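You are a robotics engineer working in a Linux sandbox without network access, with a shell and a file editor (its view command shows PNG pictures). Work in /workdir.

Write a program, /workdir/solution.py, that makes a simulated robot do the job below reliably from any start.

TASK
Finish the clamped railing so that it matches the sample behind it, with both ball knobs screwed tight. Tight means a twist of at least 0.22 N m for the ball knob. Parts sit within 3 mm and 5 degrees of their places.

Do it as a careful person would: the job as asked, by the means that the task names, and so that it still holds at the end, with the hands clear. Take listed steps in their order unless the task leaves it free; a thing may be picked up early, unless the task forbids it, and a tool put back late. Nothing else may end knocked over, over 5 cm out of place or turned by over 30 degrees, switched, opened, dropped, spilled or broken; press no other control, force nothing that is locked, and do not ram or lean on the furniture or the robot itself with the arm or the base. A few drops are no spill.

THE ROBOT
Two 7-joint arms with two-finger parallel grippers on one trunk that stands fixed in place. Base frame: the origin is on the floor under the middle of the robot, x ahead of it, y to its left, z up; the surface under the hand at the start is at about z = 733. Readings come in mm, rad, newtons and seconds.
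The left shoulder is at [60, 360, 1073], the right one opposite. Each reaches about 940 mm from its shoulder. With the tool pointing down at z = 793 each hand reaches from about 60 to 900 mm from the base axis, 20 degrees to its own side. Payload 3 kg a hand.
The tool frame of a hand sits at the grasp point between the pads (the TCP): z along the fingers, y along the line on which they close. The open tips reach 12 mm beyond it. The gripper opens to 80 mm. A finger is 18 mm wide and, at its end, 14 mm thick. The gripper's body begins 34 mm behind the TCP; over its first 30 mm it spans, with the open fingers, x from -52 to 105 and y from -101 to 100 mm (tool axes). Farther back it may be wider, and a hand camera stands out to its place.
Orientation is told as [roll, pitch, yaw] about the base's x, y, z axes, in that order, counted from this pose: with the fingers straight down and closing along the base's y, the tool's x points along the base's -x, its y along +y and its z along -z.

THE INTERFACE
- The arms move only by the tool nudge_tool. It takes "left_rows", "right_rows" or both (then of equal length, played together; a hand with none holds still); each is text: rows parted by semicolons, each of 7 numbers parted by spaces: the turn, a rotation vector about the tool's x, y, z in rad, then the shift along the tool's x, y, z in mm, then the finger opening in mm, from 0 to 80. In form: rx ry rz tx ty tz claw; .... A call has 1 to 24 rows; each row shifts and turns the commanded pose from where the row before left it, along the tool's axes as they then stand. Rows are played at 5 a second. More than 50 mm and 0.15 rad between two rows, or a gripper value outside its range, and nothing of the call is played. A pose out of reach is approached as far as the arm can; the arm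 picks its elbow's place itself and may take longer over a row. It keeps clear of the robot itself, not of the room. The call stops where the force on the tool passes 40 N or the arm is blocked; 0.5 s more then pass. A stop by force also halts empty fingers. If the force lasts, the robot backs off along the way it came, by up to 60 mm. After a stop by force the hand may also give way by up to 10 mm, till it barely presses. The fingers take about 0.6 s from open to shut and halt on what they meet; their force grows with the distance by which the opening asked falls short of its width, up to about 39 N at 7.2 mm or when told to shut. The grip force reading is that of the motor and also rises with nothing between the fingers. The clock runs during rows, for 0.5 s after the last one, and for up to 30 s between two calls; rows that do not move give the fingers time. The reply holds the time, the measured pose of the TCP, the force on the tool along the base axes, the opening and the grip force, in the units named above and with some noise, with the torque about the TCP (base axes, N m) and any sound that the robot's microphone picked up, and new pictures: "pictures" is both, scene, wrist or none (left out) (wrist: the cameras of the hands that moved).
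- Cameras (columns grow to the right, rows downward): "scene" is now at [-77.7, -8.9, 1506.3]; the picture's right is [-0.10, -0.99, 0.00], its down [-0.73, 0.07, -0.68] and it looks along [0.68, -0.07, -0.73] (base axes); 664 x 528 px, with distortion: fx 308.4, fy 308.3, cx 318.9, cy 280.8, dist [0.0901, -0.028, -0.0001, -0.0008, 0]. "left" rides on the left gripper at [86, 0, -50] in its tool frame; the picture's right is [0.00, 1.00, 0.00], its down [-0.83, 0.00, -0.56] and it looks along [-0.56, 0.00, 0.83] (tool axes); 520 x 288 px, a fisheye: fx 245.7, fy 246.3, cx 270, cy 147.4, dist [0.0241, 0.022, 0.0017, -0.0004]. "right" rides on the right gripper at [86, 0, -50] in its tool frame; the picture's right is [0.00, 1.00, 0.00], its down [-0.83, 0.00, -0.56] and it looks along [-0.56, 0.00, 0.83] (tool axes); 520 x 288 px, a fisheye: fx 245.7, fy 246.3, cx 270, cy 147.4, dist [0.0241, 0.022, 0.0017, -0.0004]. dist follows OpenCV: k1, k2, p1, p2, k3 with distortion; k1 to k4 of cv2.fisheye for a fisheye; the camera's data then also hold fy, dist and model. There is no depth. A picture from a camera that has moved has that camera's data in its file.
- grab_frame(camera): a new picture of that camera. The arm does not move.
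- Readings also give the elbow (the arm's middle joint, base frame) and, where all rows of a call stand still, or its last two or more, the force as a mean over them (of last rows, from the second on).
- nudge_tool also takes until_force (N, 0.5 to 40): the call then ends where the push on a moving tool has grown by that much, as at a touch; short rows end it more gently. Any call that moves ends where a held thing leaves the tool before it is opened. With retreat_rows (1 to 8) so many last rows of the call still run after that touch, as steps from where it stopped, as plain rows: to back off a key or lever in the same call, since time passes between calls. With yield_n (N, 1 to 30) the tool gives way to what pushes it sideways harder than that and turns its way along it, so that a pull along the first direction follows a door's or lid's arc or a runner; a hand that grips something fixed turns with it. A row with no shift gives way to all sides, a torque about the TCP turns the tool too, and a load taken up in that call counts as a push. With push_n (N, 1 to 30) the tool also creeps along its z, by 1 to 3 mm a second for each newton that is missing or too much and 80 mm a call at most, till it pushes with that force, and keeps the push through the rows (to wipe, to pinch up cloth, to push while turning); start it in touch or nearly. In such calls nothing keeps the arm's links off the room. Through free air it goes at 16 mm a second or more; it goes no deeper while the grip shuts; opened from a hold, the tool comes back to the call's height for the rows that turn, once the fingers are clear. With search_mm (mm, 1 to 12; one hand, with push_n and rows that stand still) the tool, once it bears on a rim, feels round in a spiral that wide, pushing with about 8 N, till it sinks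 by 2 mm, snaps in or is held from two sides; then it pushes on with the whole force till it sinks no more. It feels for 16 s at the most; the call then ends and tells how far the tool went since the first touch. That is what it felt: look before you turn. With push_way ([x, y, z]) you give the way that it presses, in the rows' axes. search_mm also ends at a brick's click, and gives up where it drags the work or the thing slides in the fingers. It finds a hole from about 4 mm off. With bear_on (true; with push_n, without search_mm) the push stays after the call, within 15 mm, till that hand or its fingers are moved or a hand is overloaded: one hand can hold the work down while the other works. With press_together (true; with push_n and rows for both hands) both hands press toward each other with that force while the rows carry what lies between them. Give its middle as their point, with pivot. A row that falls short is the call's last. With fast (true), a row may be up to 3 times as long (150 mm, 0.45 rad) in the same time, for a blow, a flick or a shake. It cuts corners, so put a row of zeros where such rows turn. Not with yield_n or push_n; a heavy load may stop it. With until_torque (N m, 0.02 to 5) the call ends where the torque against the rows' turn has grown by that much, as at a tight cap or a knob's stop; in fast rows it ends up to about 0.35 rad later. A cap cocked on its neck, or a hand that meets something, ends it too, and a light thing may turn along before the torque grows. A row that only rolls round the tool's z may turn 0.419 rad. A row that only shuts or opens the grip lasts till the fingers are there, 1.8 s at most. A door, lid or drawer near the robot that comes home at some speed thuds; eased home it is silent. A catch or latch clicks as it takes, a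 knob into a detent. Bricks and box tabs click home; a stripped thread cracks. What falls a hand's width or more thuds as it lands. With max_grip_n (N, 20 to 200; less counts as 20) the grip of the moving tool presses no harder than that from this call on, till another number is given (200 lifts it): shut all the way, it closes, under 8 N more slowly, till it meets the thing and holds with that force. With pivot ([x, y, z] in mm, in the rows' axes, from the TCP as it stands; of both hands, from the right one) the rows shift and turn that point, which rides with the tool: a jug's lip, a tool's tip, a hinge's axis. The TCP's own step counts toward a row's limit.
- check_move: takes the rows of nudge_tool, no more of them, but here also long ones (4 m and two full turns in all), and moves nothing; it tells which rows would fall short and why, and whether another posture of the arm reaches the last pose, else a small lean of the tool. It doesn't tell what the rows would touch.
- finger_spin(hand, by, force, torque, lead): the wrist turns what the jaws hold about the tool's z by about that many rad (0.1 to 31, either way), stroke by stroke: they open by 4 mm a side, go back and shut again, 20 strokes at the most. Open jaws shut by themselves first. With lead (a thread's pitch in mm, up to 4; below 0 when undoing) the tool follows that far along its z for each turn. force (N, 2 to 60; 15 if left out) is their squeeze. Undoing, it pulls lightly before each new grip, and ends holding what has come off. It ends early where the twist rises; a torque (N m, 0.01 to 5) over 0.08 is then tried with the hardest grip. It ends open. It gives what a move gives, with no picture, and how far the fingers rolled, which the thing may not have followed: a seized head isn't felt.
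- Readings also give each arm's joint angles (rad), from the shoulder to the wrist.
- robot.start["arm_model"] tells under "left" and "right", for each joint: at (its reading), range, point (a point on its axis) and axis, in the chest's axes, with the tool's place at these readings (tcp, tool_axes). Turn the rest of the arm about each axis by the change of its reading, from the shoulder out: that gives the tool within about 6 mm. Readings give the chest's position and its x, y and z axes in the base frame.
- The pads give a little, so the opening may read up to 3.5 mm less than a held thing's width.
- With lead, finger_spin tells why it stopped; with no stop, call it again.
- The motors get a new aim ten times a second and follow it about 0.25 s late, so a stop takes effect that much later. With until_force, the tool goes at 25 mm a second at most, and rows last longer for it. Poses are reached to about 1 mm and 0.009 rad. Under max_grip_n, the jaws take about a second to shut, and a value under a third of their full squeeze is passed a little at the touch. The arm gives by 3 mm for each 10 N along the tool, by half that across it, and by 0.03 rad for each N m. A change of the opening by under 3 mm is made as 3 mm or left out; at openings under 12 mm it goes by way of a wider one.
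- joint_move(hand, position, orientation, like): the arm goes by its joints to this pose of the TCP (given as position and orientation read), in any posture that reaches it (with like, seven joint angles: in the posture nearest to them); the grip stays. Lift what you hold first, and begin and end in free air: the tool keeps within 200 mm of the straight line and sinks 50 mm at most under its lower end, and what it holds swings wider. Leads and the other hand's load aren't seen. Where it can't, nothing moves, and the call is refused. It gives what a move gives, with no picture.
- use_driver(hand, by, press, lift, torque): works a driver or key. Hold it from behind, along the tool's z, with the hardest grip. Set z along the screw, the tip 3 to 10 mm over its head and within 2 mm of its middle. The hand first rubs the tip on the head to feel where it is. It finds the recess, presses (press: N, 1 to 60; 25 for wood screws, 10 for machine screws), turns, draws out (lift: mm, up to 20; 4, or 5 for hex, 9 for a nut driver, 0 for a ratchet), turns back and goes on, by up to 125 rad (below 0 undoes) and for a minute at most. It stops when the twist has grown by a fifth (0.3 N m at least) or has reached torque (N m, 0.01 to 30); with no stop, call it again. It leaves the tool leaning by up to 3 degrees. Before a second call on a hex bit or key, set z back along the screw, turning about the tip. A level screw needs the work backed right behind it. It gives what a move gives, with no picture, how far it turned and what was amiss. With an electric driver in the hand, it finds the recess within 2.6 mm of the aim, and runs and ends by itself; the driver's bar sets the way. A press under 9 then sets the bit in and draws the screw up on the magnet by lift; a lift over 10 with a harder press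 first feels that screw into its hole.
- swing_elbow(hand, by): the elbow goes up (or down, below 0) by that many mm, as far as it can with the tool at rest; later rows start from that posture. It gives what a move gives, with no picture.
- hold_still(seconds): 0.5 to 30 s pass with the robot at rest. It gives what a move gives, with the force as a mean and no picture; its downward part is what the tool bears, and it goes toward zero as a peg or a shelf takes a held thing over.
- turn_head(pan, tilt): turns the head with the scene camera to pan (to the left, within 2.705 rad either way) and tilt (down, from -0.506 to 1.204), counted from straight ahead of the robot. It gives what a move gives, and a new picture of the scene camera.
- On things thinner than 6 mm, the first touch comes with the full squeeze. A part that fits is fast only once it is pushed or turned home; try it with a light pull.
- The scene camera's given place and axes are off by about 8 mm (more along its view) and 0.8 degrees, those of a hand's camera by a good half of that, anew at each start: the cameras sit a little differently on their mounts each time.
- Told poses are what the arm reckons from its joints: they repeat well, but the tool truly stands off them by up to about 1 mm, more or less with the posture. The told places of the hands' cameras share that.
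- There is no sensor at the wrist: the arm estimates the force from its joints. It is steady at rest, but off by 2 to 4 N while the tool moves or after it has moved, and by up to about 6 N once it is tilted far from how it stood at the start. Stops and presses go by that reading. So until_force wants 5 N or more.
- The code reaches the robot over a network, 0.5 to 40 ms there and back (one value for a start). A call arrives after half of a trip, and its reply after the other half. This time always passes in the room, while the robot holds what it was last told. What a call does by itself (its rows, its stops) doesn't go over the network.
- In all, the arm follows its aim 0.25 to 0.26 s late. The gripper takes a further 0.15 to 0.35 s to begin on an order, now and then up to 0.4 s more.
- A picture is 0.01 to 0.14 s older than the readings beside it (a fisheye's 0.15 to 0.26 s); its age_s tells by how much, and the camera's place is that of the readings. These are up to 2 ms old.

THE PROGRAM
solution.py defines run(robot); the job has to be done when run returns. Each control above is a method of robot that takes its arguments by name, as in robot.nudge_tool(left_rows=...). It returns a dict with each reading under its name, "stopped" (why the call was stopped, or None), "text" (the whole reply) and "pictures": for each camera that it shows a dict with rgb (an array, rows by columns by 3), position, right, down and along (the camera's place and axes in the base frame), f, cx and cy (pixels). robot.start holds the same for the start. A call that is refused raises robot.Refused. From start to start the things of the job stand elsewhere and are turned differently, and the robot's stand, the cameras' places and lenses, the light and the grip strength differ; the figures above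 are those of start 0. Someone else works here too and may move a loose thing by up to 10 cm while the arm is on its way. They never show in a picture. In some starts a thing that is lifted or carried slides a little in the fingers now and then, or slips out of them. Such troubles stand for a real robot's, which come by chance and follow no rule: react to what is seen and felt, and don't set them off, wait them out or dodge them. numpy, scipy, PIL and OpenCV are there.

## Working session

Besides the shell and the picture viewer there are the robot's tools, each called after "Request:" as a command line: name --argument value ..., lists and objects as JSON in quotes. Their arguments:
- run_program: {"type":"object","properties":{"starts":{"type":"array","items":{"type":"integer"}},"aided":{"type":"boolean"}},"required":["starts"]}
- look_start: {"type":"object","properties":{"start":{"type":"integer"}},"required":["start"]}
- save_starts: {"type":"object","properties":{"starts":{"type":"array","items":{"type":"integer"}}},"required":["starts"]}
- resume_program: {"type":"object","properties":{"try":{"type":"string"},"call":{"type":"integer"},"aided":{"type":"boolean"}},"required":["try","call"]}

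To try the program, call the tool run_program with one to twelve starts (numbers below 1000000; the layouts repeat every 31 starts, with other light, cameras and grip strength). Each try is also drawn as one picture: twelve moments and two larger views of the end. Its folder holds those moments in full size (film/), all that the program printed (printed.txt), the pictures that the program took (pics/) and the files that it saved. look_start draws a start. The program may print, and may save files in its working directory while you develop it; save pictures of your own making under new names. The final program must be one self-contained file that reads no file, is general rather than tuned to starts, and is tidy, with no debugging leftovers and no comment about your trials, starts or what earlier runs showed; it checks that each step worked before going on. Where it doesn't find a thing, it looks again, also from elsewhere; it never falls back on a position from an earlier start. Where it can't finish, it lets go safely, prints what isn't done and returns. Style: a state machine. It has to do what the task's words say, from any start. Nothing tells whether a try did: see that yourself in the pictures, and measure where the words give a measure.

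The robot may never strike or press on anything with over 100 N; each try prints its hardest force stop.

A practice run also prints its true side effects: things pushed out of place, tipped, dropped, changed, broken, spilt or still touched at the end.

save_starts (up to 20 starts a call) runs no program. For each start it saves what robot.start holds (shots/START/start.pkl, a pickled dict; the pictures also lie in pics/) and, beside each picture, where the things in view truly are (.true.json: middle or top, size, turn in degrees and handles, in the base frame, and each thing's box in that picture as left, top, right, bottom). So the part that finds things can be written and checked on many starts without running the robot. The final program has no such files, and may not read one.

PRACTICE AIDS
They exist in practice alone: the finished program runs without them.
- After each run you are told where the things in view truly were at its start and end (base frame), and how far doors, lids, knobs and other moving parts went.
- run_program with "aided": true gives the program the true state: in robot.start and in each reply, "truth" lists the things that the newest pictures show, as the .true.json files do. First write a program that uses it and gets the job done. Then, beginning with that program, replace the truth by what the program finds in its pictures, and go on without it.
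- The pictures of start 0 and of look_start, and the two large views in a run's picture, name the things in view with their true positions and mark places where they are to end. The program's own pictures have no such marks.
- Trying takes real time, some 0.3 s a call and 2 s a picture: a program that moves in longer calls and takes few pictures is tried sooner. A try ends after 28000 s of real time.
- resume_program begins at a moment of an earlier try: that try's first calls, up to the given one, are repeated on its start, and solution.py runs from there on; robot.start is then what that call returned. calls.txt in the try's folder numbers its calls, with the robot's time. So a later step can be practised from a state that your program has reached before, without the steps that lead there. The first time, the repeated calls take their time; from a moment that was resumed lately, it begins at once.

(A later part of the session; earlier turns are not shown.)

```bash
cd /workdir/dev; cat src/07*.py src/08*.py src/09*.py
```

```text
# ---------------------------------------------------------------- the robot

FREE_PACE, LOADED_PACE, SLOW_PACE = (40, 0.13), (28, 0.1), (10, 0.05)


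class Rig:
    """Keeps the readings and the commanded poses, and turns paths into rows."""
    HIGH = 1140.0

    def __init__(self, robot):
        self.robot, self.readings = robot, dict(robot.start)
        chest = pose(self.readings["chest position"], np.array(self.readings["chest axes"]).T)
        self.arms = {hand: Arm(self.readings["arm_model"][hand], chest) for hand in HANDS}
        self.cameras = {name: Camera(np.repeat([5, 0.009] if name in HANDS else [10, 0.015], 3))
                        for name in HANDS + ("scene",)}
        self.aims = {hand: self.tool(hand) for hand in HANDS}
        self.openings = {hand: min(self.width(hand), 80) for hand in HANDS}
        pictures = self.readings["pictures"]
        self.mounts = {hand: inverse(self.tool(hand)) @ told_pose(pictures[hand]) for hand in HANDS}
        for name, picture in pictures.items():
            self.view(name, picture)

    def call(self, control, **arguments):
        try:
            reply = getattr(self.robot, control)(**arguments)
        except self.robot.Refused as refusal:
            raise Setback(f"{control} was refused: {refusal}") from None
        self.readings.update(reply)
        return reply

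    def tool(self, hand):
        rotation = Rotation.from_euler("xyz", self.readings[f"{hand}_orientation"]).as_matrix()
        return pose(self.readings[f"{hand}_position"], rotation @ TOOL_DOWN)

    def joints(self, hand):
        return np.array(self.readings[f"{hand}_joint angles"], float)

    def width(self, hand):
        return self.readings[f"{hand}_gripper_width"]

    def force(self, hand):
        return np.array(self.readings[f"{hand}_contact_force"], float)

    def other_arm(self, hand):
        """Points along the arm and across the hand that is not this one."""
        other = other_hand(hand)
        across = carried(self.tool(other), np.array([[0, -60, -60], [0, 60, -60], [60, 0, -40]]))
        return np.concatenate([self.arms[other].links(self.joints(other)[None])[0], across])

    def view(self, name, picture):
        boxes = [hand_boxes(self.tool(hand), self.width(hand)) for hand in HANDS]
        for hand in set(HANDS) - {name}:
            arm = self.arms[hand]
            links = arm.links(self.joints(hand)[None])[0]
            links = np.concatenate([links, np.linspace(arm.shoulder, links[0], 4)[:-1]])
            boxes += [(pose(links), np.full((len(links), 3), 65.0)),
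                      (self.tool(hand)[None] @ pose([70, 0, -60]), np.array([[40.0, 18, 28]]))]
        told = self.tool(name) @ self.mounts[name] if name in HANDS else told_pose(picture)
        return View(picture, told, self.cameras[name], joined(*boxes))

    def look(self, name):
        return self.view(name, self.call("grab_frame", camera=name)["pictures"][name])

    def settle_aim(self, hand, aim):
        """The commanded pose cannot be far from the measured one; after a stop it is not known otherwise."""
        tool = self.tool(hand)
        gap = inverse(tool) @ aim
        shift, spin = place(gap), turn_vector(axes(gap))
        believed = np.linalg.norm(shift) < 2.5 and np.linalg.norm(spin) < 0.02
        self.aims[hand] = tool @ pose(np.clip(shift, -0.8, 0.8), turn(np.clip(spin, -0.005, 0.005))) if believed else tool

    def play(self, hand, path, opening=None, **options):
        """Leads the tool through some poses and lets it come to rest; gives why it stopped, if it did."""
        if opening is not None:
            self.openings[hand] = float(np.clip(opening, 0, 80))
        path = list(path)
        path += [path[-1] if path else self.aims[hand]] * 2
        while path:
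            part, path = path[:24], path[24:]
            steps = inverse(np.array([self.aims[hand]] + part[:-1])) @ np.array(part)
            rows = "; ".join(" ".join(f"{x:.5f}" for x in (*spin, *shift, self.openings[hand]))
                             for spin, shift in zip(turn_vector(axes(steps)), place(steps)))
            stopped = self.call("nudge_tool", **{f"{hand}_rows": rows}, **options)["stopped"]
            self.settle_aim(hand, self.tool(hand) if stopped else part[-1])
            if stopped:
                return stopped
        return None

    def glide(self, hand, goal, pace=SLOW_PACE, **options):
        """A straight move; gives why it stopped, if it did."""
        start = self.aims[hand]
        shift, spin = place(goal) - place(start), turn_vector(axes(goal) @ axes(start).T)
        count = int(np.ceil(max(np.linalg.norm(shift) / pace[0], np.linalg.norm(spin) / pace[1], 1)))
        shares = np.arange(1, count + 1)[:, None] / count
        return self.play(hand, pose(place(start) + shares * shift, turn(shares * spin) @ axes(start)), **options)

    def grip(self, hand, *openings):
        """Moves only the fingers, through these openings."""
        self.openings[hand] = float(np.clip(openings[-1], 0, 80))
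        rows = "; ".join(f"0 0 0 0 0 0 {opening:.1f}" for opening in np.clip(openings + openings[-1:] * 3, 0, 80))
        self.call("nudge_tool", **{f"{hand}_rows": rows})

    def holding(self, hand):
        return self.openings[hand] == 0 and self.width(hand) > 7

    def miss(self, hand, goal):
        """How far the tool is from a pose, with 0.01 rad counted as 1 mm."""
        gap = inverse(goal) @ self.tool(hand)
        return max(np.linalg.norm(place(gap)), 100 * np.linalg.norm(turn_vector(axes(gap))))

    def facing(self, hand, goal):
        """A pose high over the table, and the easy posture for it in which the whole arm faces a goal."""
        arm = self.arms[hand]
        high = arm.poses(arm.drawn_in(arm.course(goal), self.HIGH))
        return high, arm.solve(high[None])[0][0]

    def swing(self, hand, goal, joints):
        """Goes by the joints to a pose high over the table."""
        angles = Rotation.from_matrix(axes(goal) @ TOOL_DOWN).as_euler("xyz")
        self.call("joint_move", hand=hand, position=place(goal).tolist(), orientation=angles.tolist(), like=joints.tolist())
        self.settle_aim(hand, goal)

    def route(self, hand, goal, terrain, load=None, opening=None, start=None):
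        cloud = hand_cloud(hand, self.width(hand))
        if opening is not None:
            cloud = np.concatenate([cloud, finger_cloud(opening)])
        if load is not None:
            cloud = np.concatenate([cloud, load])
        tool, joints = start or (self.aims[hand], self.joints(hand))
        return find_route(self.arms[hand], joints, tool, goal, cloud, terrain,
                          self.other_arm(hand), FREE_PACE if load is None else LOADED_PACE)

    def reaches(self, hand, stops, terrain, load=None, opening=None, start=None):
        """Whether there is a route to the first of some poses, and the arm can go straight on through the others."""
        arm = self.arms[hand]
        last_stretch = arm.poses(steps_along(arm.course(np.array(stops)), *SLOW_PACE))
        if not terrain.room(carried(last_stretch, body_cloud(hand))).all():
            return False
        path = self.route(hand, stops[0], terrain, load, opening, start)
        if path is None:
            return False
        postures = arm.follow(start[1] if start else self.joints(hand), np.concatenate([path, last_stretch]))
        return postures is not None and (terrain.link_room(arm.links(postures)) > LINK_GAP).all()

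    def travel(self, hand, goal, terrain, load=None, opening=None):
        """Takes the hand, and the points of its load, to a pose through free air; False if there is no way."""
        path = self.route(hand, goal, terrain, load, opening)
        if path is None:
            return False
        stopped = self.play(hand, path, opening)
        if not stopped and 2 < self.miss(hand, goal) < 40:
            stopped = self.glide(hand, goal)
        if stopped or self.miss(hand, goal) > 4:
            raise Setback(f"the {hand} hand did not get there: {stopped or 'it fell short'}")
        return True

    def rest_pose(self, hand):
        arm = self.arms[hand]
        side = np.sign(arm.shoulder[1])
        return arm.poses(np.array([arm.shoulder[0] + 330, arm.shoulder[1] + side * 230, self.HIGH, 0, 0, side * 0.3]))

    def park(self, hand, terrain):
        """Takes a hand to its side of the table, and the arm to an easy posture."""
        rest, arm = self.rest_pose(hand), self.arms[hand]
        easy = arm.solve(rest[None])[0][0]
        if self.miss(hand, rest) > 5 and not self.travel(hand, rest, terrain, opening=80):
            high = arm.course(self.aims[hand])
            high[:3] = arm.drawn_in(high, 1180)[:3]
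            self.glide(hand, shifted(self.aims[hand], 60 * UP), until_force=15)
            self.glide(hand, arm.poses(high), LOADED_PACE)
        if np.abs(self.joints(hand) - easy).max() > 0.25 and place(self.tool(hand))[2] > self.HIGH - 40:
            self.swing(hand, rest, easy)
        if self.miss(hand, rest) > 30:
            raise Setback(f"the {hand} hand did not get back to its side")

    def viewpoints(self, hand, points, distance, terrain, boxes, merit):
        """Tool poses from which a hand's camera sees some points, best first; merit(cameras) adds to their scores."""
        arm, target = self.arms[hand], points.mean(0)
        leans = [(0, 0)] + [size * yawed(a)[:2, 0] for size in (0.3, 0.6) for a in np.arange(6) * np.pi / 3]
        course = np.array([[0, 0, 0, *lean, yaw] for lean in leans for yaw in np.arange(12) * np.pi / 6])
        rotations = axes(arm.poses(course))
        sight = rotations @ unit(np.array([-0.46, 0, 0.89]))
        ranges = distance * np.array([1, 1.25, 1.55, 1.9])[:, None, None]
        tools = pose(target - ranges * sight - rotations @ place(HAND_CAMERA), rotations).reshape(-1, 4, 4)
        tools = tools[(place(tools)[:, 0] > 300) & (terrain.room(carried(tools, hand_cloud(hand, 80)[::2])) >= 20)
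                      & (place(tools)[:, 2] > TABLE + 90)]
        if len(tools):
            joints, slack = arm.solve(tools)
            links = arm.links(joints)
            tools = tools[(slack > 0.15) & (terrain.link_room(links) > 25) & clear_of_arm(links, tools, self.other_arm(hand))]
        if not len(tools):
            return tools
        cameras = tools @ HAND_CAMERA
        x, y, z = np.moveaxis(carried(inverse(cameras), points), -1, 0)
        seen = (np.abs(np.arctan2(x, np.hypot(y, z))) < 0.85) & (np.abs(np.arctan2(y, z) + 0.08) < 0.43)
        seen &= ~hidden(place(cameras)[:, None], points, boxes)
        score = 4 * seen.mean(1) - 1.5 * np.log(np.linalg.norm(place(cameras) - target, axis=1) / distance)
        score -= 0.5 * angle_between(tools[:, :3, 2], -UP)
        score -= np.linalg.norm((arm.course(tools) - arm.course(self.aims[hand])) * [1, 1, 1, 200, 200, 150], axis=1) / 900
        return tools[np.argsort(-score - merit(cameras))]

    def look_at(self, hand, points, distance, terrain, boxes, merit):
        """A picture of some points by a hand's camera, or None if the hand finds no place for it."""
        for tool in self.viewpoints(hand, points, distance, terrain, boxes, merit)[:6]:
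            if self.travel(hand, tool, terrain, opening=80):
                return self.look(hand)
        return None
# ---------------------------------------------------------------- what is known of the table

def guard(low, high, at=pose()):
    """A block of space to keep out of."""
    return Thing(Shape("guard", [block(low, high, "other", 100)]), at)


class Scene:
    """Finds and keeps the poses of the frame, the fixed things round it and the parts."""

    def __init__(self, rig):
        self.rig, self.frame, self.surveyed = rig, None, False
        self.fixtures, self.loose, self.seats = [], [], []

    def fitted(self):
        return [seat.part for seat in self.seats if seat.part]

    def things(self, but=None):
        return [thing for thing in self.fixtures + self.loose + self.fitted() if thing is not but]

    def missing(self):
        """The shapes of the parts that are neither fitted nor known to lie somewhere."""
        shapes = [seat.shape for seat in self.seats if not seat.part]
        for part in self.loose:
            shapes.remove(part.shape)
        return shapes

    def open_seats(self):
        """The empty seats whose turn it is."""
        empty = [seat for seat in self.seats if not seat.part]
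        return [seat for seat in empty if seat.stage == empty[0].stage]

    def guards(self):
        """Wherever something may stand that has not been found yet."""
        if self.frame is None:
            return [guard((350, -800, TABLE), (1150, 800, TABLE + 320))]
        zones = [((-450, -400, -36), (450, -120, 290)), ((-700, -120, -36), (700, 400, 30)),
                 ((-700, -120, -36), (-250, 400, 160)), ((250, -120, -36), (700, 400, 160))]
        return [guard(*zone, self.frame) for zone in zones if not self.surveyed]

    def terrain(self, but=None, extra=()):
        return Terrain(self.things(but) + self.guards() + list(extra))

    def park(self):
        terrain = self.terrain()
        for hand in HANDS:
            self.rig.park(hand, terrain)

    def locate(self):
        """Finds the frame with the head's camera, turning the head if it has to."""
        pan, tilt = self.rig.readings["head pan, tilt"]
        for turn_by in (0, -0.3, 0.3, -0.6, 0.6):
            if turn_by:
                self.rig.call("turn_head", pan=pan + turn_by, tilt=tilt)
            view = self.rig.look("scene")
            self.frame = find_frame(view)
            if self.frame is not None:
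                self.fixtures = [Thing(FRAME, self.frame)]
                return
        raise Setback("the frame is not in sight")

    def tour(self, hand, targets, varied=False):
        """Pictures of sets of points, given in the frame's axes, each from some distance."""
        terrain, boxes, views = self.terrain(), solids(self.things()), []

        def novelty(cameras):
            target = points.mean(0)
            apart = [angle_between(place(cameras) - target, view.eye - target)
                     + 0.5 * np.linalg.norm(turn_vector(axes(cameras) @ axes(view.pose).T), axis=1) for view in views]
            return 2 * np.minimum(np.min(apart, axis=0), 1.3) if varied and views else 0

        for local, distance in targets:
            points = carried(self.frame, local)
            view = self.rig.look_at(hand, points, distance, terrain, boxes, novelty)
            views += [view] if view else []
        return views

    def side_view(self, hand, thing, boxes, axis):
        """A picture of a thing against a plain background, and along an axis if that can be had."""
        others, cloud = self.things(thing), thing.shape.cloud
        points = carried(thing.pose, cloud[::max(1, len(cloud) // 30)])
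        alike = solids(others, thing.shape.colours[-1])

        def clarity(cameras):
            plain = ~backed(place(cameras)[:, None], points, alike, 3)
            return 3 * plain.mean(1) + 2 * np.abs(unit(place(cameras) - place(thing.pose)) @ axis)

        return self.rig.look_at(hand, points, 260, self.terrain(thing, [thing]), joined(solids(others), boxes), clarity)

    def table_views(self, close_ups=False, distance=330):
        """Pictures of the whole table by all cameras; with close_ups, also of the frame's holes from several sides."""
        holes = grid(SLOT_X, [0], [2])
        whole = np.concatenate([holes, grid([-POST_X, POST_X], [0], [STUD_TOP])])
        zones = [((0, 100, 200, 300), (-48, -90, -160)), ((250, 370, 490), (-120, 20, 160)), ((0, 120, 240), (50, 150, 280))]
        views = [self.rig.look("scene")]
        for hand, side in zip(HANDS, (1, -1)):
            if close_ups:
                views += self.tour(hand, [(whole, 330), (holes, 200), (holes, 280), (holes, 240)], varied=True)
            views += self.tour(hand, [(grid(side * np.array(xs), ys, [-20]), distance) for xs, ys in zones])
            self.rig.park(hand, self.terrain())
        return views

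    def calibrate(self, views):
        """Fits the frame and the mounts of the cameras to each other."""
        fit = fit_shape(FRAME, self.frame, views, [], level_prior(TABLE + FRAME_FOOT, give=0.5),
                        (30, 22, 16, 12, 8, 6, 4, 2.5, 2), list(self.rig.cameras.values()))
        if fit.support < 0.55:
            for camera in self.rig.cameras.values():
                camera.adjust(np.zeros(6))
            raise Setback("the cameras do not agree on where the frame is")
        self.frame = self.fixtures[0].pose = fit.pose

    def read_pattern(self, views):
        """Finds the sample and learns from it which baluster goes where."""
        sample = find_sample(views, self.frame)
        if sample is None:
            raise Setback("the sample is not in sight")
        boxes = solids(self.fixtures)
        pattern = read_sample(views, sample, boxes)
        for hand in HANDS:
            if pattern is None:
                points = carried(inverse(self.frame) @ sample, grid(SLOT_X, [0], [30, 120]))
                views = views + self.tour(hand, [(points, 300), (points, 380)], varied=True)
                self.rig.park(hand, self.terrain())
                pattern = read_sample(views, sample, boxes)
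        if pattern is None:
            raise Setback("the sample's balusters cannot be made out")
        self.seats = railing_seats(pattern)
        self.fixtures += [Thing(SAMPLE, sample)] + [Thing(s.shape, sample @ s.local) for s in self.seats if s.stage == 0]

    def take_stock(self, views):
        """Finds the loose parts anew, with the racks that are not known yet; a part that has not moved keeps its record."""
        for seat in self.seats:
            if seat.part and self.gone(seat.part, views):
                seat.part, seat.tight = None, False
        earlier, self.loose = self.loose, []
        racks = [shape for shape in (LONG_RACK, SHORT_RACK) if all(thing.shape is not shape for thing in self.fixtures)]
        for thing in find_parts(views, self.frame, self.things(), self.missing() + racks):
            same = [old for old in earlier if old.shape is thing.shape and np.linalg.norm(place(old.pose - thing.pose)) < 8]
            (self.fixtures if thing.shape in racks else self.loose).append(replace(same[0], pose=thing.pose) if same else thing)
        self.surveyed = self.surveyed or not self.missing()

    def gone(self, thing, views):
        """Whether views that have a thing's place in sight do not show it there."""
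        found = [find_edges(view, thing.shape, thing.pose, self.things(thing), 4) for view in views]
        shown = sum((edges.weights > 0.3).sum() for edges in found)
        due = sum(((edges.weights > 0.3) | edges.due).sum() for edges in found)
        return due > 0.3 * len(outline(thing.shape, np.array([300.0, 0, 300]))[0]) and shown < 0.35 * due

    def refit(self, part, views, reaches=(8, 5, 3, 2), swing=0.03):
        """Corrects a loose part's pose by new views; False if they do not show it about there."""
        def prior(at):
            spin = turn_vector(axes(aligning(part.shape, part.pose, at)))
            return np.append(spin / [0.01, 0.01, swing], (at[2, 3] - part.pose[2, 3]) / 0.3)

        fit = fit_shape(part.shape, part.pose, views, self.things(part), prior, reaches)
        if trusted(fit) and fit.error < 3:
            part.pose = fit.pose
        return trusted(fit)

    def anchor(self, views, held=None):
        """Takes out what each view is off by, so that it shows the frame where the frame is."""
        others = self.things(self.fixtures[0]) + [held] * bool(held)
        for view in views:
            fit = fit_shape(FRAME, self.frame, [view], others, near_prior(self.frame, 1.0, 0.002), (5, 3, 2))
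            if trusted(fit):
                view.told = self.frame @ inverse(fit.pose) @ view.told
        return views
# ---------------------------------------------------------------- what to do next

@dataclass
class Step:
    """A hold on a part and what for: to fit it into a seat, to shove it, or else to lay it aside.

    Where the arm would come to the hold in a bad posture, start is a pose and a posture to come from.
    """
    part: Thing
    hold: Hold
    seat: Seat = None
    stroke: np.ndarray = None
    shift: np.ndarray = None
    start: tuple = None


def approach_stops(tool):
    """Where the tool pauses on its way down to a pose: high over it, just clear of the part, and there."""
    near = shifted(tool, 30 * way_out(tool))
    return [shifted(near, 65 * UP), near, tool]


class Tactics:
    """Offers next steps, the most useful first."""
    MOST_SHOVES = 7

    def __init__(self, scene, planner):
        self.scene, self.planner = scene, planner

    def later_terrain(self, part, seats):
        """The terrain, without one part, once some seats are filled."""
        return self.scene.terrain(part, [Thing(s.shape, self.scene.frame @ s.local) for s in seats if not s.part])

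    def finished_terrain(self, part):
        return self.later_terrain(part, [seat for seat in self.scene.seats if seat.stage == 0])

    def fits(self, part, seat):
        """The holds with which a part goes into a seat when its turn has come."""
        terrain = self.later_terrain(part, [other for other in self.scene.seats if other.stage < seat.stage])
        return self.planner.holds(seat.shape, self.scene.frame @ seat.local, terrain, fitting_grips(seat))

    def next_fits(self, part):
        """The best few holds that take a part into any empty seat of its shape, scored by the worst seat."""
        seats = [seat for seat in self.scene.seats if seat.shape is part.shape and not seat.part]
        tables = [{(fit.hand, fit.grip): fit for fit in self.fits(part, seat)} for seat in seats]
        fits = [replace(fit, score=min(table[key].score if key in table else -3 for table in tables))
                for key, fit in tables[0].items() if part.shape not in PRESSES or abs(fit.grip.pitch) < 0.9]
        return sorted(fits, key=lambda fit: -fit.score)[:6]

    def lying_on(self, part):
        """The balusters that are propped up on a part."""
        propped = [other for other in self.scene.loose if other is not part and rolls(other)
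                   and other.pose[2, 3] > max(part.pose[2, 3], TABLE + 16) + 4]
        return [other for other in propped if Terrain([other]).room(carried(part.pose, part.shape.skin)) < 2.5]

    def in_the_way(self, part):
        """The loose parts beside a part, and beside the shoves and the hold that would be best without them."""
        bare, places = Terrain(self.scene.fixtures + self.scene.fitted()), part.pose[None]
        if rolls(part) and best_score(self.planner.all_picks(part, bare)) <= FAIR:
            shoving = Shoving(self.planner, part, bare)
            places = shoving.moved(next(shoving.paths(-np.inf), np.zeros((1, 2))))
        holds = self.planner.all_picks(Thing(part.shape, places[-1]), bare)[:1]
        cloud = np.concatenate([*footprint(part.shape, places)] + [carried(h.tool, hand_cloud(h.hand, h.opening)) for h in holds])
        return [other for other in self.scene.loose if other is not part and Terrain([other]).room(cloud) < 35]

    def hemmed_in(self, part):
        """Whether a part has no fair hold at all, or would lose it once the balusters stand."""
        later = best_score(self.planner.picks(part, self.finished_terrain(part)))
        if later > GOOD:
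            return False
        now = best_score(self.planner.picks(part, self.scene.terrain(part)))
        return later < now - 0.2 or rolls(part)

    def direct(self, part, seat, least):
        """Steps that take a part to a seat in one grip."""
        fits = {(fit.hand, fit.grip): fit.score for fit in self.fits(part, seat)}
        picks = self.planner.holds(part.shape, part.pose, self.scene.terrain(part), fitting_grips(seat))
        scores = [(pick.score + fits[pick.hand, pick.grip], pick) for pick in picks
                  if min(pick.score, fits.get((pick.hand, pick.grip), -np.inf) + 1) > least]
        return [(score, Step(part, pick, seat)) for score, pick in scores]

    def aside(self, part, picks):
        """Steps that lay a part where it is easy to fit from."""
        pairs = self.planner.way_stations(part, picks, self.next_fits(part), self.scene.frame, self.finished_terrain(part))
        return [Step(part, hold) for hold in {id(hold): hold for hold, _ in pairs}.values()]

    def freeing(self, part):
        """Steps that get a part out of where it lies: by a grip, by shoving it, or by clearing its neighbours."""
        for other in self.lying_on(part):
            yield from self.freeing(other)
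        terrain = self.scene.terrain(part)
        picks = self.planner.all_picks(part, terrain)
        score = best_score(picks)
        good_enough = score > FAIR or part.shoves >= self.MOST_SHOVES
        if good_enough:
            yield from self.aside(part, picks)
        if rolls(part):
            yield from (Step(part, hold, None, *ways) for hold, *ways in Shoving(self.planner, part, terrain).first_strokes(score + 0.4))
        for other in self.in_the_way(part):
            yield from self.aside(other, self.planner.picks(other, self.scene.terrain(other)))
        if not good_enough:
            yield from self.aside(part, picks)

    def steps(self):
        seats = self.scene.open_seats()
        due = [part for part in self.scene.loose if any(seat.shape is part.shape for seat in seats)]
        if seats[0].stage == 0:
            hemmed = [part for part in self.scene.loose if self.hemmed_in(part)]
            for part in sorted(hemmed, key=lambda part: -best_score(self.planner.picks(part, self.scene.terrain(part)))):
                yield from self.freeing(part)
        for shape in dict.fromkeys(seat.shape for seat in seats):
            parts = [part for part in due if part.shape is shape]
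            for least in (GOOD - 0.3, -np.inf):
                for seat in (seat for seat in seats if seat.shape is shape):
                    options = [option for part in parts if not self.lying_on(part) for option in self.direct(part, seat, least)]
                    yield from (step for _, step in sorted(options, key=lambda option: -option[0])[:6])
                for part in parts:
                    if least == -np.inf or not (upright(part.pose) or part.laid):
                        yield from self.freeing(part)
```

```bash
cd /workdir/dev; cat src/10*.py
```

```text
# ---------------------------------------------------------------- the job, as a state machine

class Job:
    """Each state does a step, checks it and returns the next state; a Setback leads to recover."""
    MOST_SETBACKS, MOST_STEPS, MOST_VAIN_SURVEYS = 30, 70, 3
    HOVER, PRESS_DEPTH = 12.0, 2.5
    PECKS = np.array([(0, 0), (0, 0), (3.5, 0), (-3.5, 0), (0, 3.5), (0, -3.5)])
    SLIPS = grid((0, -10, 10), (0, -0.2, 0.2, -0.45, 0.45, -0.8, 0.8, -1.2, 1.2, -1.6, 1.6))[1:]
    TIGHT_TWIST, THREAD_PITCH = 0.35, 1.25

    def __init__(self, robot):
        self.rig = Rig(robot)
        self.scene, self.planner = Scene(self.rig), Planner(self.rig.arms)
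        self.tactics = Tactics(self.scene, self.planner)
        self.step = self.held = self.helper = None
        self.setbacks = self.steps_taken = self.vain_surveys = 0

    # ------------------------------------------------------------ looking

    def study(self):
        """Finds the frame, calibrates the cameras on it, reads the sample and finds the parts."""
        self.scene.park()
        self.scene.locate()
        views = self.scene.table_views(close_ups=True)
        self.scene.calibrate(views)
        self.scene.read_pattern(views)
        self.scene.take_stock(views)
        return self.survey if self.scene.missing() else self.choose

    def survey(self):
        """Looks over the table again, and from other distances as long as a part is missing."""
        self.scene.park()
        views = []
        for distance in (330, 240, 440):
            views += self.scene.table_views(distance=distance)
            self.scene.take_stock(views)
            if not self.scene.missing():
                break
        return self.choose

    def choose(self):
        scene, rig = self.scene, self.rig
        scene.park()
        self.step = self.helper = None
        self.steps_taken += 1
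        if self.steps_taken > self.MOST_STEPS:
            return self.give_up
        view = rig.look("scene")
        if not self.vain_surveys and any(scene.gone(thing, [view]) for thing in scene.loose + scene.fitted()):
            self.vain_surveys += 1
            return self.survey
        for seat in scene.seats:
            if seat.shape is KNOB and seat.part and not seat.tight:
                return self.return_to_knob
        if not scene.open_seats():
            return self.finish
        terrain = scene.terrain()
        for step in self.tactics.steps():
            if self.feasible(step, terrain):
                self.step, self.vain_surveys = step, 0
                return self.pick if step.stroke is None else self.shove
        self.vain_surveys += 1
        self.planner.failed.clear()
        return self.survey if self.vain_surveys <= self.MOST_VAIN_SURVEYS else self.give_up

    def feasible(self, step, terrain):
        """Whether the arm can do a step, from where it is or else after it has swung round to face the part."""
        rig, hold = self.rig, step.hold
        stops = approach_stops(hold.tool)
        if step.stroke is not None:
            stops += [*shifted(hold.tool, step.stroke), shifted(hold.tool, step.stroke[-1] + 93 * UP)]
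        for step.start in (None, rig.facing(hold.hand, hold.tool)):
            if rig.reaches(hold.hand, stops, terrain, opening=hold.opening, start=step.start):
                return True
        return False

    # ------------------------------------------------------------ taking hold

    def home_in(self):
        """Brings the hand to just over its hold, correcting it by two pictures; gives the hold's tool pose."""
        scene, rig, part, hold = self.scene, self.rig, self.step.part, self.step.hold
        hand, tool, planned = hold.hand, hold.tool, part.pose
        self.planner.failed.append((hand, tool))
        if self.step.start:
            rig.swing(hand, *self.step.start)
        if not rig.travel(hand, approach_stops(tool)[0], scene.terrain(), opening=hold.opening):
            raise Setback(f"there is no way to the {part.shape.name}")
        views = []
        for options in ({"until_force": 15}, {}):
            views.append(rig.look(hand))
            if not scene.refit(part, views):
                raise Setback(f"the {part.shape.name} is no longer where it was")
            self.check_neighbours(part, views[-1])
            if apart(part.shape, part.pose, planned) > 8:
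                self.planner.failed.pop()
                return None
            tool = aligning(part.shape, planned, part.pose) @ hold.tool
            if rig.glide(hand, approach_stops(tool)[1], **options):
                raise Setback(f"the hand met something over the {part.shape.name}")
        return tool

    def check_neighbours(self, part, view):
        """A part that was missed once, as in glare, and then found in the same place is not doubted again."""
        for other in self.scene.loose:
            near = other is not part and np.linalg.norm(place(other.pose) - place(part.pose)) < 250
            if near and not other.doubted and self.scene.gone(other, [view]):
                other.doubted = True
                raise Setback(f"a {other.shape.name} is not seen where it was")

    def pick(self):
        rig, part, hold = self.rig, self.step.part, self.step.hold
        hand, tool = hold.hand, self.home_in()
        if tool is None:
            return self.choose
        if rig.glide(hand, tool, until_force=10) and rig.miss(hand, tool) > 4:
            raise Setback(f"the fingers met something beside the {part.shape.name}")
        rig.grip(hand, *np.arange(hold.opening, hold.grip.width, -5), 0)
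        if not rig.holding(hand):
            raise Setback(f"the fingers shut beside the {part.shape.name}")
        self.scene.loose.remove(part)
        self.held = inverse(hold.tool) @ hold.part_pose
        high, near, _ = approach_stops(rig.aims[hand])
        stopped = rig.glide(hand, near, until_force=20) or rig.glide(hand, high)
        if stopped:
            raise Setback(f"the {part.shape.name} did not come up: {stopped}")
        self.measure(self.own_views())
        self.planner.failed.pop()
        return self.carry

    def shove(self):
        """Presses on a baluster with shut fingertips and moves them: it slides lengthwise and rolls crosswise."""
        scene, rig, step, part = self.scene, self.rig, self.step, self.step.part
        hand, tool = step.hold.hand, self.home_in()
        if tool is None:
            return self.choose
        part.shoves += 1
        rig.glide(hand, shifted(tool, 5 * UP), until_force=15)
        if not rig.glide(hand, shifted(tool, -11 * UP), (1.5, 0.05), until_force=8) or rig.miss(hand, tool) > 5:
            raise Setback(f"the fingertips did not find the top of the {part.shape.name}")
        start, arm = shifted(rig.aims[hand], -self.PRESS_DEPTH * UP), rig.arms[hand]
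        course = arm.course(shifted(start, np.vstack([np.zeros(3), step.stroke, step.stroke[-1] + 12 * UP])))
        rig.play(hand, [start, *arm.poses(steps_along(course, 4, 0.05))], until_force=20)
        share = np.linalg.norm((place(rig.aims[hand]) - place(start))[:2]) / np.linalg.norm(step.stroke[-1])
        self.rise(hand, 83)
        before, views = part.pose, [rig.look(hand)]
        for lag in (0.9, 0.5, 0):
            part.pose = shifted(before, lag * share * step.shift)
            if scene.refit(part, views, (14, 8, 5, 3, 2), 0.2):
                if apart(part.shape, part.pose, before) > 3:
                    self.planner.failed.pop()
                return self.choose
        raise Setback(f"the {part.shape.name} did not follow the fingertips")

    def own_views(self):
        """A picture of the held part by the hand's camera; of one held askew, also by the head's."""
        hold = self.step.hold
        return [self.rig.look(name) for name in [hold.hand] + ["scene"] * bool(hold.grip.skew)]

    def measure(self, views):
        """Finds how the held part lies in the hand, also after it has slid or swung; False if the views don't tell."""
        part, hold = self.step.part, self.step.hold
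        self.check_held()
        tool, others = views[0].told @ inverse(self.rig.mounts[hold.hand]), self.scene.things()
        ball, skew = part.shape is KNOB, hold.grip.skew
        shift, twist = [1.5, 0.7, 0.3 if ball else 1.5], [0.008, 0.015 if ball else 0.05, 0.1 if skew else 0.008]

        def fitted(slide, swing, roll):
            guess = tool @ pose(rotation=turn([0, swing, roll])) @ self.held @ pose(slide * np.eye(3)[2 * part.shape.round])
            return fit_shape(part.shape, guess, views, others, grip_prior(tool, guess, shift, twist), (8, 5, 3, 2))

        best = max((fitted(0, 0, roll) for roll in np.unique(skew * np.array([0, -0.5, -1, 0.5]))), key=lambda fit: fit.count)
        for slide, swing in self.SLIPS:
            if best.support < 0.72 and not ball:
                fit = fitted(slide, swing, 0)
                best = fit if fit.support > max(0.6, best.support + 0.1) and fit.count > 1.2 * best.count else best
        seen = best.support > 0.55 and best.error < 3 and not (ball and apart(KNOB, best.pose, tool @ self.held) > 4)
        if seen:
            self.held = inverse(tool) @ best.pose
        part.pose = tool @ self.held
        return seen

    def check_held(self):
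        if not self.rig.holding(self.step.hold.hand):
            raise Setback(f"the {self.step.part.shape.name} has left the fingers")

    # ------------------------------------------------------------ putting down

    def grip_in_use(self):
        width = self.rig.width(self.step.hold.hand) + 1
        return replace(self.step.hold.grip, tool=inverse(self.held), width=width, merit=0)

    def carry(self):
        """Takes the part over its seat; if it has none or cannot get there, over a free spot of the table."""
        rig, step, terrain = self.rig, self.step, self.scene.terrain()
        hand, shape, grip = step.hold.hand, step.part.shape, self.grip_in_use()
        load = carried(self.held, shape.cloud)

        def goes_to(goal, lift, tries):
            for hold in self.planner.holds(shape, goal, terrain, [grip], [hand], tries):
                over = shifted(hold.tool, lift * UP)
                if rig.reaches(hand, [over, hold.tool], terrain, load):
                    step.hold = replace(hold, grip=step.hold.grip)
                    return rig.travel(hand, over, terrain, load)
            return False

        if step.seat and goes_to(self.scene.frame @ step.seat.local, step.seat.entry + self.HOVER, 12):
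            return self.fit
        step.seat = None
        stations = self.planner.way_stations(step.part, [replace(step.hold, grip=grip)], self.tactics.next_fits(step.part),
                                             self.scene.frame, self.tactics.finished_terrain(step.part))
        for _, spot in stations:
            if goes_to(spot, 30, 2):
                return self.lay_down
        raise Setback(f"there is no place for the {shape.name}")

    def straighten(self, goal, lift):
        """Moves the hand so that the part hangs lift mm over a pose; gives how far it was off."""
        rig, part, hand = self.rig, self.step.part, self.step.hold.hand
        over = shifted(goal, lift * UP)
        change, off = aligning(part.shape, part.pose, over), apart(part.shape, part.pose, over)
        aim = change @ rig.aims[hand]
        if not self.scene.terrain().room(carried(shifted(aim, -lift * UP), body_cloud(hand))):
            raise Setback(f"the {part.shape.name} lies too far askew in the fingers")
        if off > 0.5 and rig.glide(hand, aim):
            raise Setback(f"the {part.shape.name} met something")
        part.pose = rig.tool(hand) @ self.held
        return off

    def lower(self, height, force):
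        """Lowers the part till it bears; gives how far it then is over a height."""
        rig, part, hand = self.rig, self.step.part, self.step.hold.hand
        rig.glide(hand, shifted(rig.aims[hand], (height - 3 - part.pose[2, 3]) * UP), (5, 0.05), until_force=force)
        self.check_held()
        part.pose = rig.tool(hand) @ self.held
        return part.pose[2, 3] - height

    def let_go(self):
        rig, hand = self.rig, self.step.hold.hand
        rig.grip(hand, rig.width(hand) + 4, max(self.step.hold.opening, rig.width(hand) + 7))
        self.held = None
        high, near, _ = approach_stops(rig.aims[hand])
        if rig.glide(hand, near, until_force=15) or rig.glide(hand, high):
            raise Setback("the hand caught on something as it left")

    def lay_down(self):
        scene, rig, part, hold = self.scene, self.rig, self.step.part, self.step.hold
        self.measure(self.own_views())
        self.straighten(hold.part_pose, 30)
        if self.lower(hold.part_pose[2, 3], 8) > 12:
            raise Setback(f"something is in the way under the {part.shape.name}")
        self.let_go()
        part.pose, part.laid = hold.part_pose, True
        scene.loose.append(part)
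        if not scene.refit(part, [rig.look(hold.hand)]):
            raise Setback(f"the {part.shape.name} did not stay where it was laid")
        return self.choose

    # ------------------------------------------------------------ fitting

    def close_views(self):
        """Pictures of the part in work by the working hand and, where it finds a place to look from, the other."""
        scene, rig, part, hand = self.scene, self.rig, self.step.part, self.step.hold.hand
        views, tool = [rig.look(hand)], rig.tool(hand)
        if self.helper:
            views.append(rig.look(self.helper))
        elif view := scene.side_view(other_hand(hand), part, hand_boxes(tool, 40), tool[:3, 1]):
            self.helper = other_hand(hand)
            views.append(view)
        return scene.anchor(views, None if part in scene.fitted() else part)

    def fit(self):
        """Lines the part up over its seat by sight and lowers it; tries again, and beside, if it stays high."""
        rig, part, seat, hand = self.rig, self.step.part, self.step.seat, self.step.hold.hand
        lift, across = seat.entry + self.HOVER, unit(rig.aims[hand][:3, 1] * [1, 1, 0])
        for peck in self.PECKS @ np.array([np.cross(across, UP), across]):
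            goal = shifted(self.step.hold.part_pose, peck)
            for _ in range(3):
                part.pose = rig.tool(hand) @ self.held
                seen = self.measure(self.close_views())
                if self.straighten(goal, lift) < 5 or not seen:
                    break
            above = self.lower(goal[2, 3], 15 if part.shape is RAIL else 10)
            if part.shape is KNOB and self.on_stud(above):
                return self.screw
            if part.shape is not KNOB and above < 5.5:
                return self.release
            self.rise(hand, goal[2, 3] + lift - (rig.tool(hand) @ self.held)[2, 3])
        raise Setback(f"the {part.shape.name} does not go into its place")

    def on_stud(self, above):
        """Whether the knob has sunk onto the start of its thread; where it bears on the stud's rim, it feels for it."""
        rig, hand = self.rig, self.step.hold.hand
        if not 9 <= above < 17:
            return 3 < above < 9
        before = place(rig.tool(hand))[2]
        felt = rig.play(hand, [], push_n=10, search_mm=5)
        self.check_held()
        return "sank" in (felt or "") and 2 < above - before + place(rig.tool(hand))[2] < 11.5

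    def rise(self, hand, height):
        """Lifts a hand gently; as the force reading jumps when a load comes off, one stop does not end it."""
        goal = shifted(self.rig.aims[hand], height * UP)
        if all(self.rig.glide(hand, goal, until_force=20) for _ in range(3)):
            raise Setback(f"the {hand} hand is caught")

    def confirm(self):
        """Checks by sight that the part sits in its seat."""
        part = self.step.part
        fit = fit_shape(part.shape, part.pose, self.close_views(), self.scene.things(part), near_prior(part.pose, 2, 0.02), (8, 5, 3, 2))
        if fit.support < 0.55 or apart(part.shape, fit.pose, part.pose) > 4:
            raise Setback(f"the {part.shape.name} does not sit in its place")

    def release(self):
        part, seat = self.step.part, self.step.seat
        self.let_go()
        seat.part, part.pose = part, self.scene.frame @ seat.local
        self.confirm()
        return self.choose

    def screw(self):
        """Turns the knob down its stud till the twist has twice reached the mark."""
        rig, part, seat, hand = self.rig, self.step.part, self.step.seat, self.step.hold.hand
        seat.part, part.pose, self.held = part, self.scene.frame @ seat.local, None
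        marks = 0
        for _ in range(10):
            reply = rig.call("finger_spin", hand=hand, by=14, force=15, torque=self.TIGHT_TWIST, lead=self.THREAD_PITCH)
            rig.settle_aim(hand, rig.tool(hand))
            rig.openings[hand] = rig.width(hand)
            why = reply["stopped"] or ""
            marks = marks + 1 if "torque asked" in why else 0
            if marks == 2 or "nothing" in why:
                break
        self.let_go()
        self.confirm()
        if marks < 2:
            raise Setback("the ball knob does not come tight")
        seat.tight = True
        return self.choose

    def return_to_knob(self):
        """Takes a hand back to a knob that is on its stud but not known to be tight."""
        scene, rig = self.scene, self.rig
        seat = next(seat for seat in scene.seats if seat.shape is KNOB and seat.part and not seat.tight)
        for hold in self.planner.holds(KNOB, seat.part.pose, scene.terrain(seat.part), fitting_grips(seat)):
            if rig.reaches(hold.hand, approach_stops(hold.tool), scene.terrain()):
                self.step = Step(seat.part, hold, seat)
                high, _, tool = approach_stops(hold.tool)
                rig.travel(hold.hand, high, scene.terrain(), opening=hold.opening)
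                if rig.glide(hold.hand, tool, until_force=10):
                    raise Setback("the fingers met something beside the ball knob")
                return self.screw
        raise Setback("there is no way back to the ball knob")

    # ------------------------------------------------------------ ending

    def finish(self):
        print("The railing is finished and both ball knobs are tight.")
        return None

    def recover(self, setback):
        print(f"Setback: {setback}.")
        self.setbacks += 1
        if not self.scene.seats:
            return self.study if self.setbacks < 3 else self.give_up
        return self.back_off

    def back_off(self):
        """Puts down what the hand still holds, opens it and lifts it clear."""
        rig, step = self.rig, self.step
        if step:
            hand = step.hold.hand
            rig.grip(hand, rig.openings[hand])
            if self.held is not None and rig.holding(hand):
                step.part.troubles += 1
                if step.part.troubles <= 3:
                    self.rise(hand, 40)
                    if self.helper:
                        rig.park(self.helper, self.scene.terrain())
                    step.seat = self.helper = None
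                    self.measure(self.own_views())
                    return self.carry if step.part.troubles == 1 else self.set_free
                rig.glide(hand, shifted(rig.aims[hand], -400 * UP), until_force=8)
            self.step = self.held = None
            rig.grip(hand, max(rig.width(hand) + 10, 30))
            high, near, _ = approach_stops(rig.aims[hand])
            rig.glide(hand, near, until_force=20) or rig.glide(hand, high, until_force=20)
        return self.survey if self.setbacks < self.MOST_SETBACKS else self.give_up

    def set_free(self):
        """Lowers a part that hangs badly onto a free spot of the table, as it hangs."""
        rig, part, hand, terrain = self.rig, self.step.part, self.step.hold.hand, self.scene.terrain()
        load, start = carried(self.held, part.shape.cloud), rig.aims[hand]
        lowest = carried(start, np.concatenate([load, hand_cloud(hand, 80)]))[:, 2].min()
        spots, room = self.planner.free_spots(part.shape, part.shape in PRESSES, self.scene.frame, terrain)
        shifts = np.unique(place(spots[room == room.max(initial=0)]), axis=0) - place(start @ self.held)
        shifts[:, 2] = TABLE + 4 - lowest
        for shift in sorted(shifts, key=np.linalg.norm)[:40]:
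            over, down = shifted(start, shift + 60 * UP), shifted(start, shift)
            if terrain.room(carried(down, np.concatenate([load, hand_cloud(hand, 80)]))) and rig.reaches(hand, [over, down], terrain, load):
                rig.travel(hand, over, terrain, load)
                rig.glide(hand, shifted(down, -7 * UP), (5, 0.05), until_force=8)
                self.let_go()
                return self.survey
        raise Setback(f"there is no free spot for the {part.shape.name}")

    def give_up(self):
        seats = self.scene.seats
        left = [f"a {seat.shape.name} is not in its place" for seat in seats if not seat.part]
        left += ["a ball knob is not tight" for seat in seats if seat.shape is KNOB and seat.part and not seat.tight]
        print("Not done: " + ("; ".join(left) if seats else "the frame and the sample were not made out") + ".")
        try:
            self.scene.park()
        except Setback as setback:
            print(f"The hands are not both clear: {setback}.")
        return None


def run(robot):
    job = Job(robot)
    state = job.study
    while state:
        try:
            state = state()
        except Setback as setback:
            state = job.recover(setback)
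```

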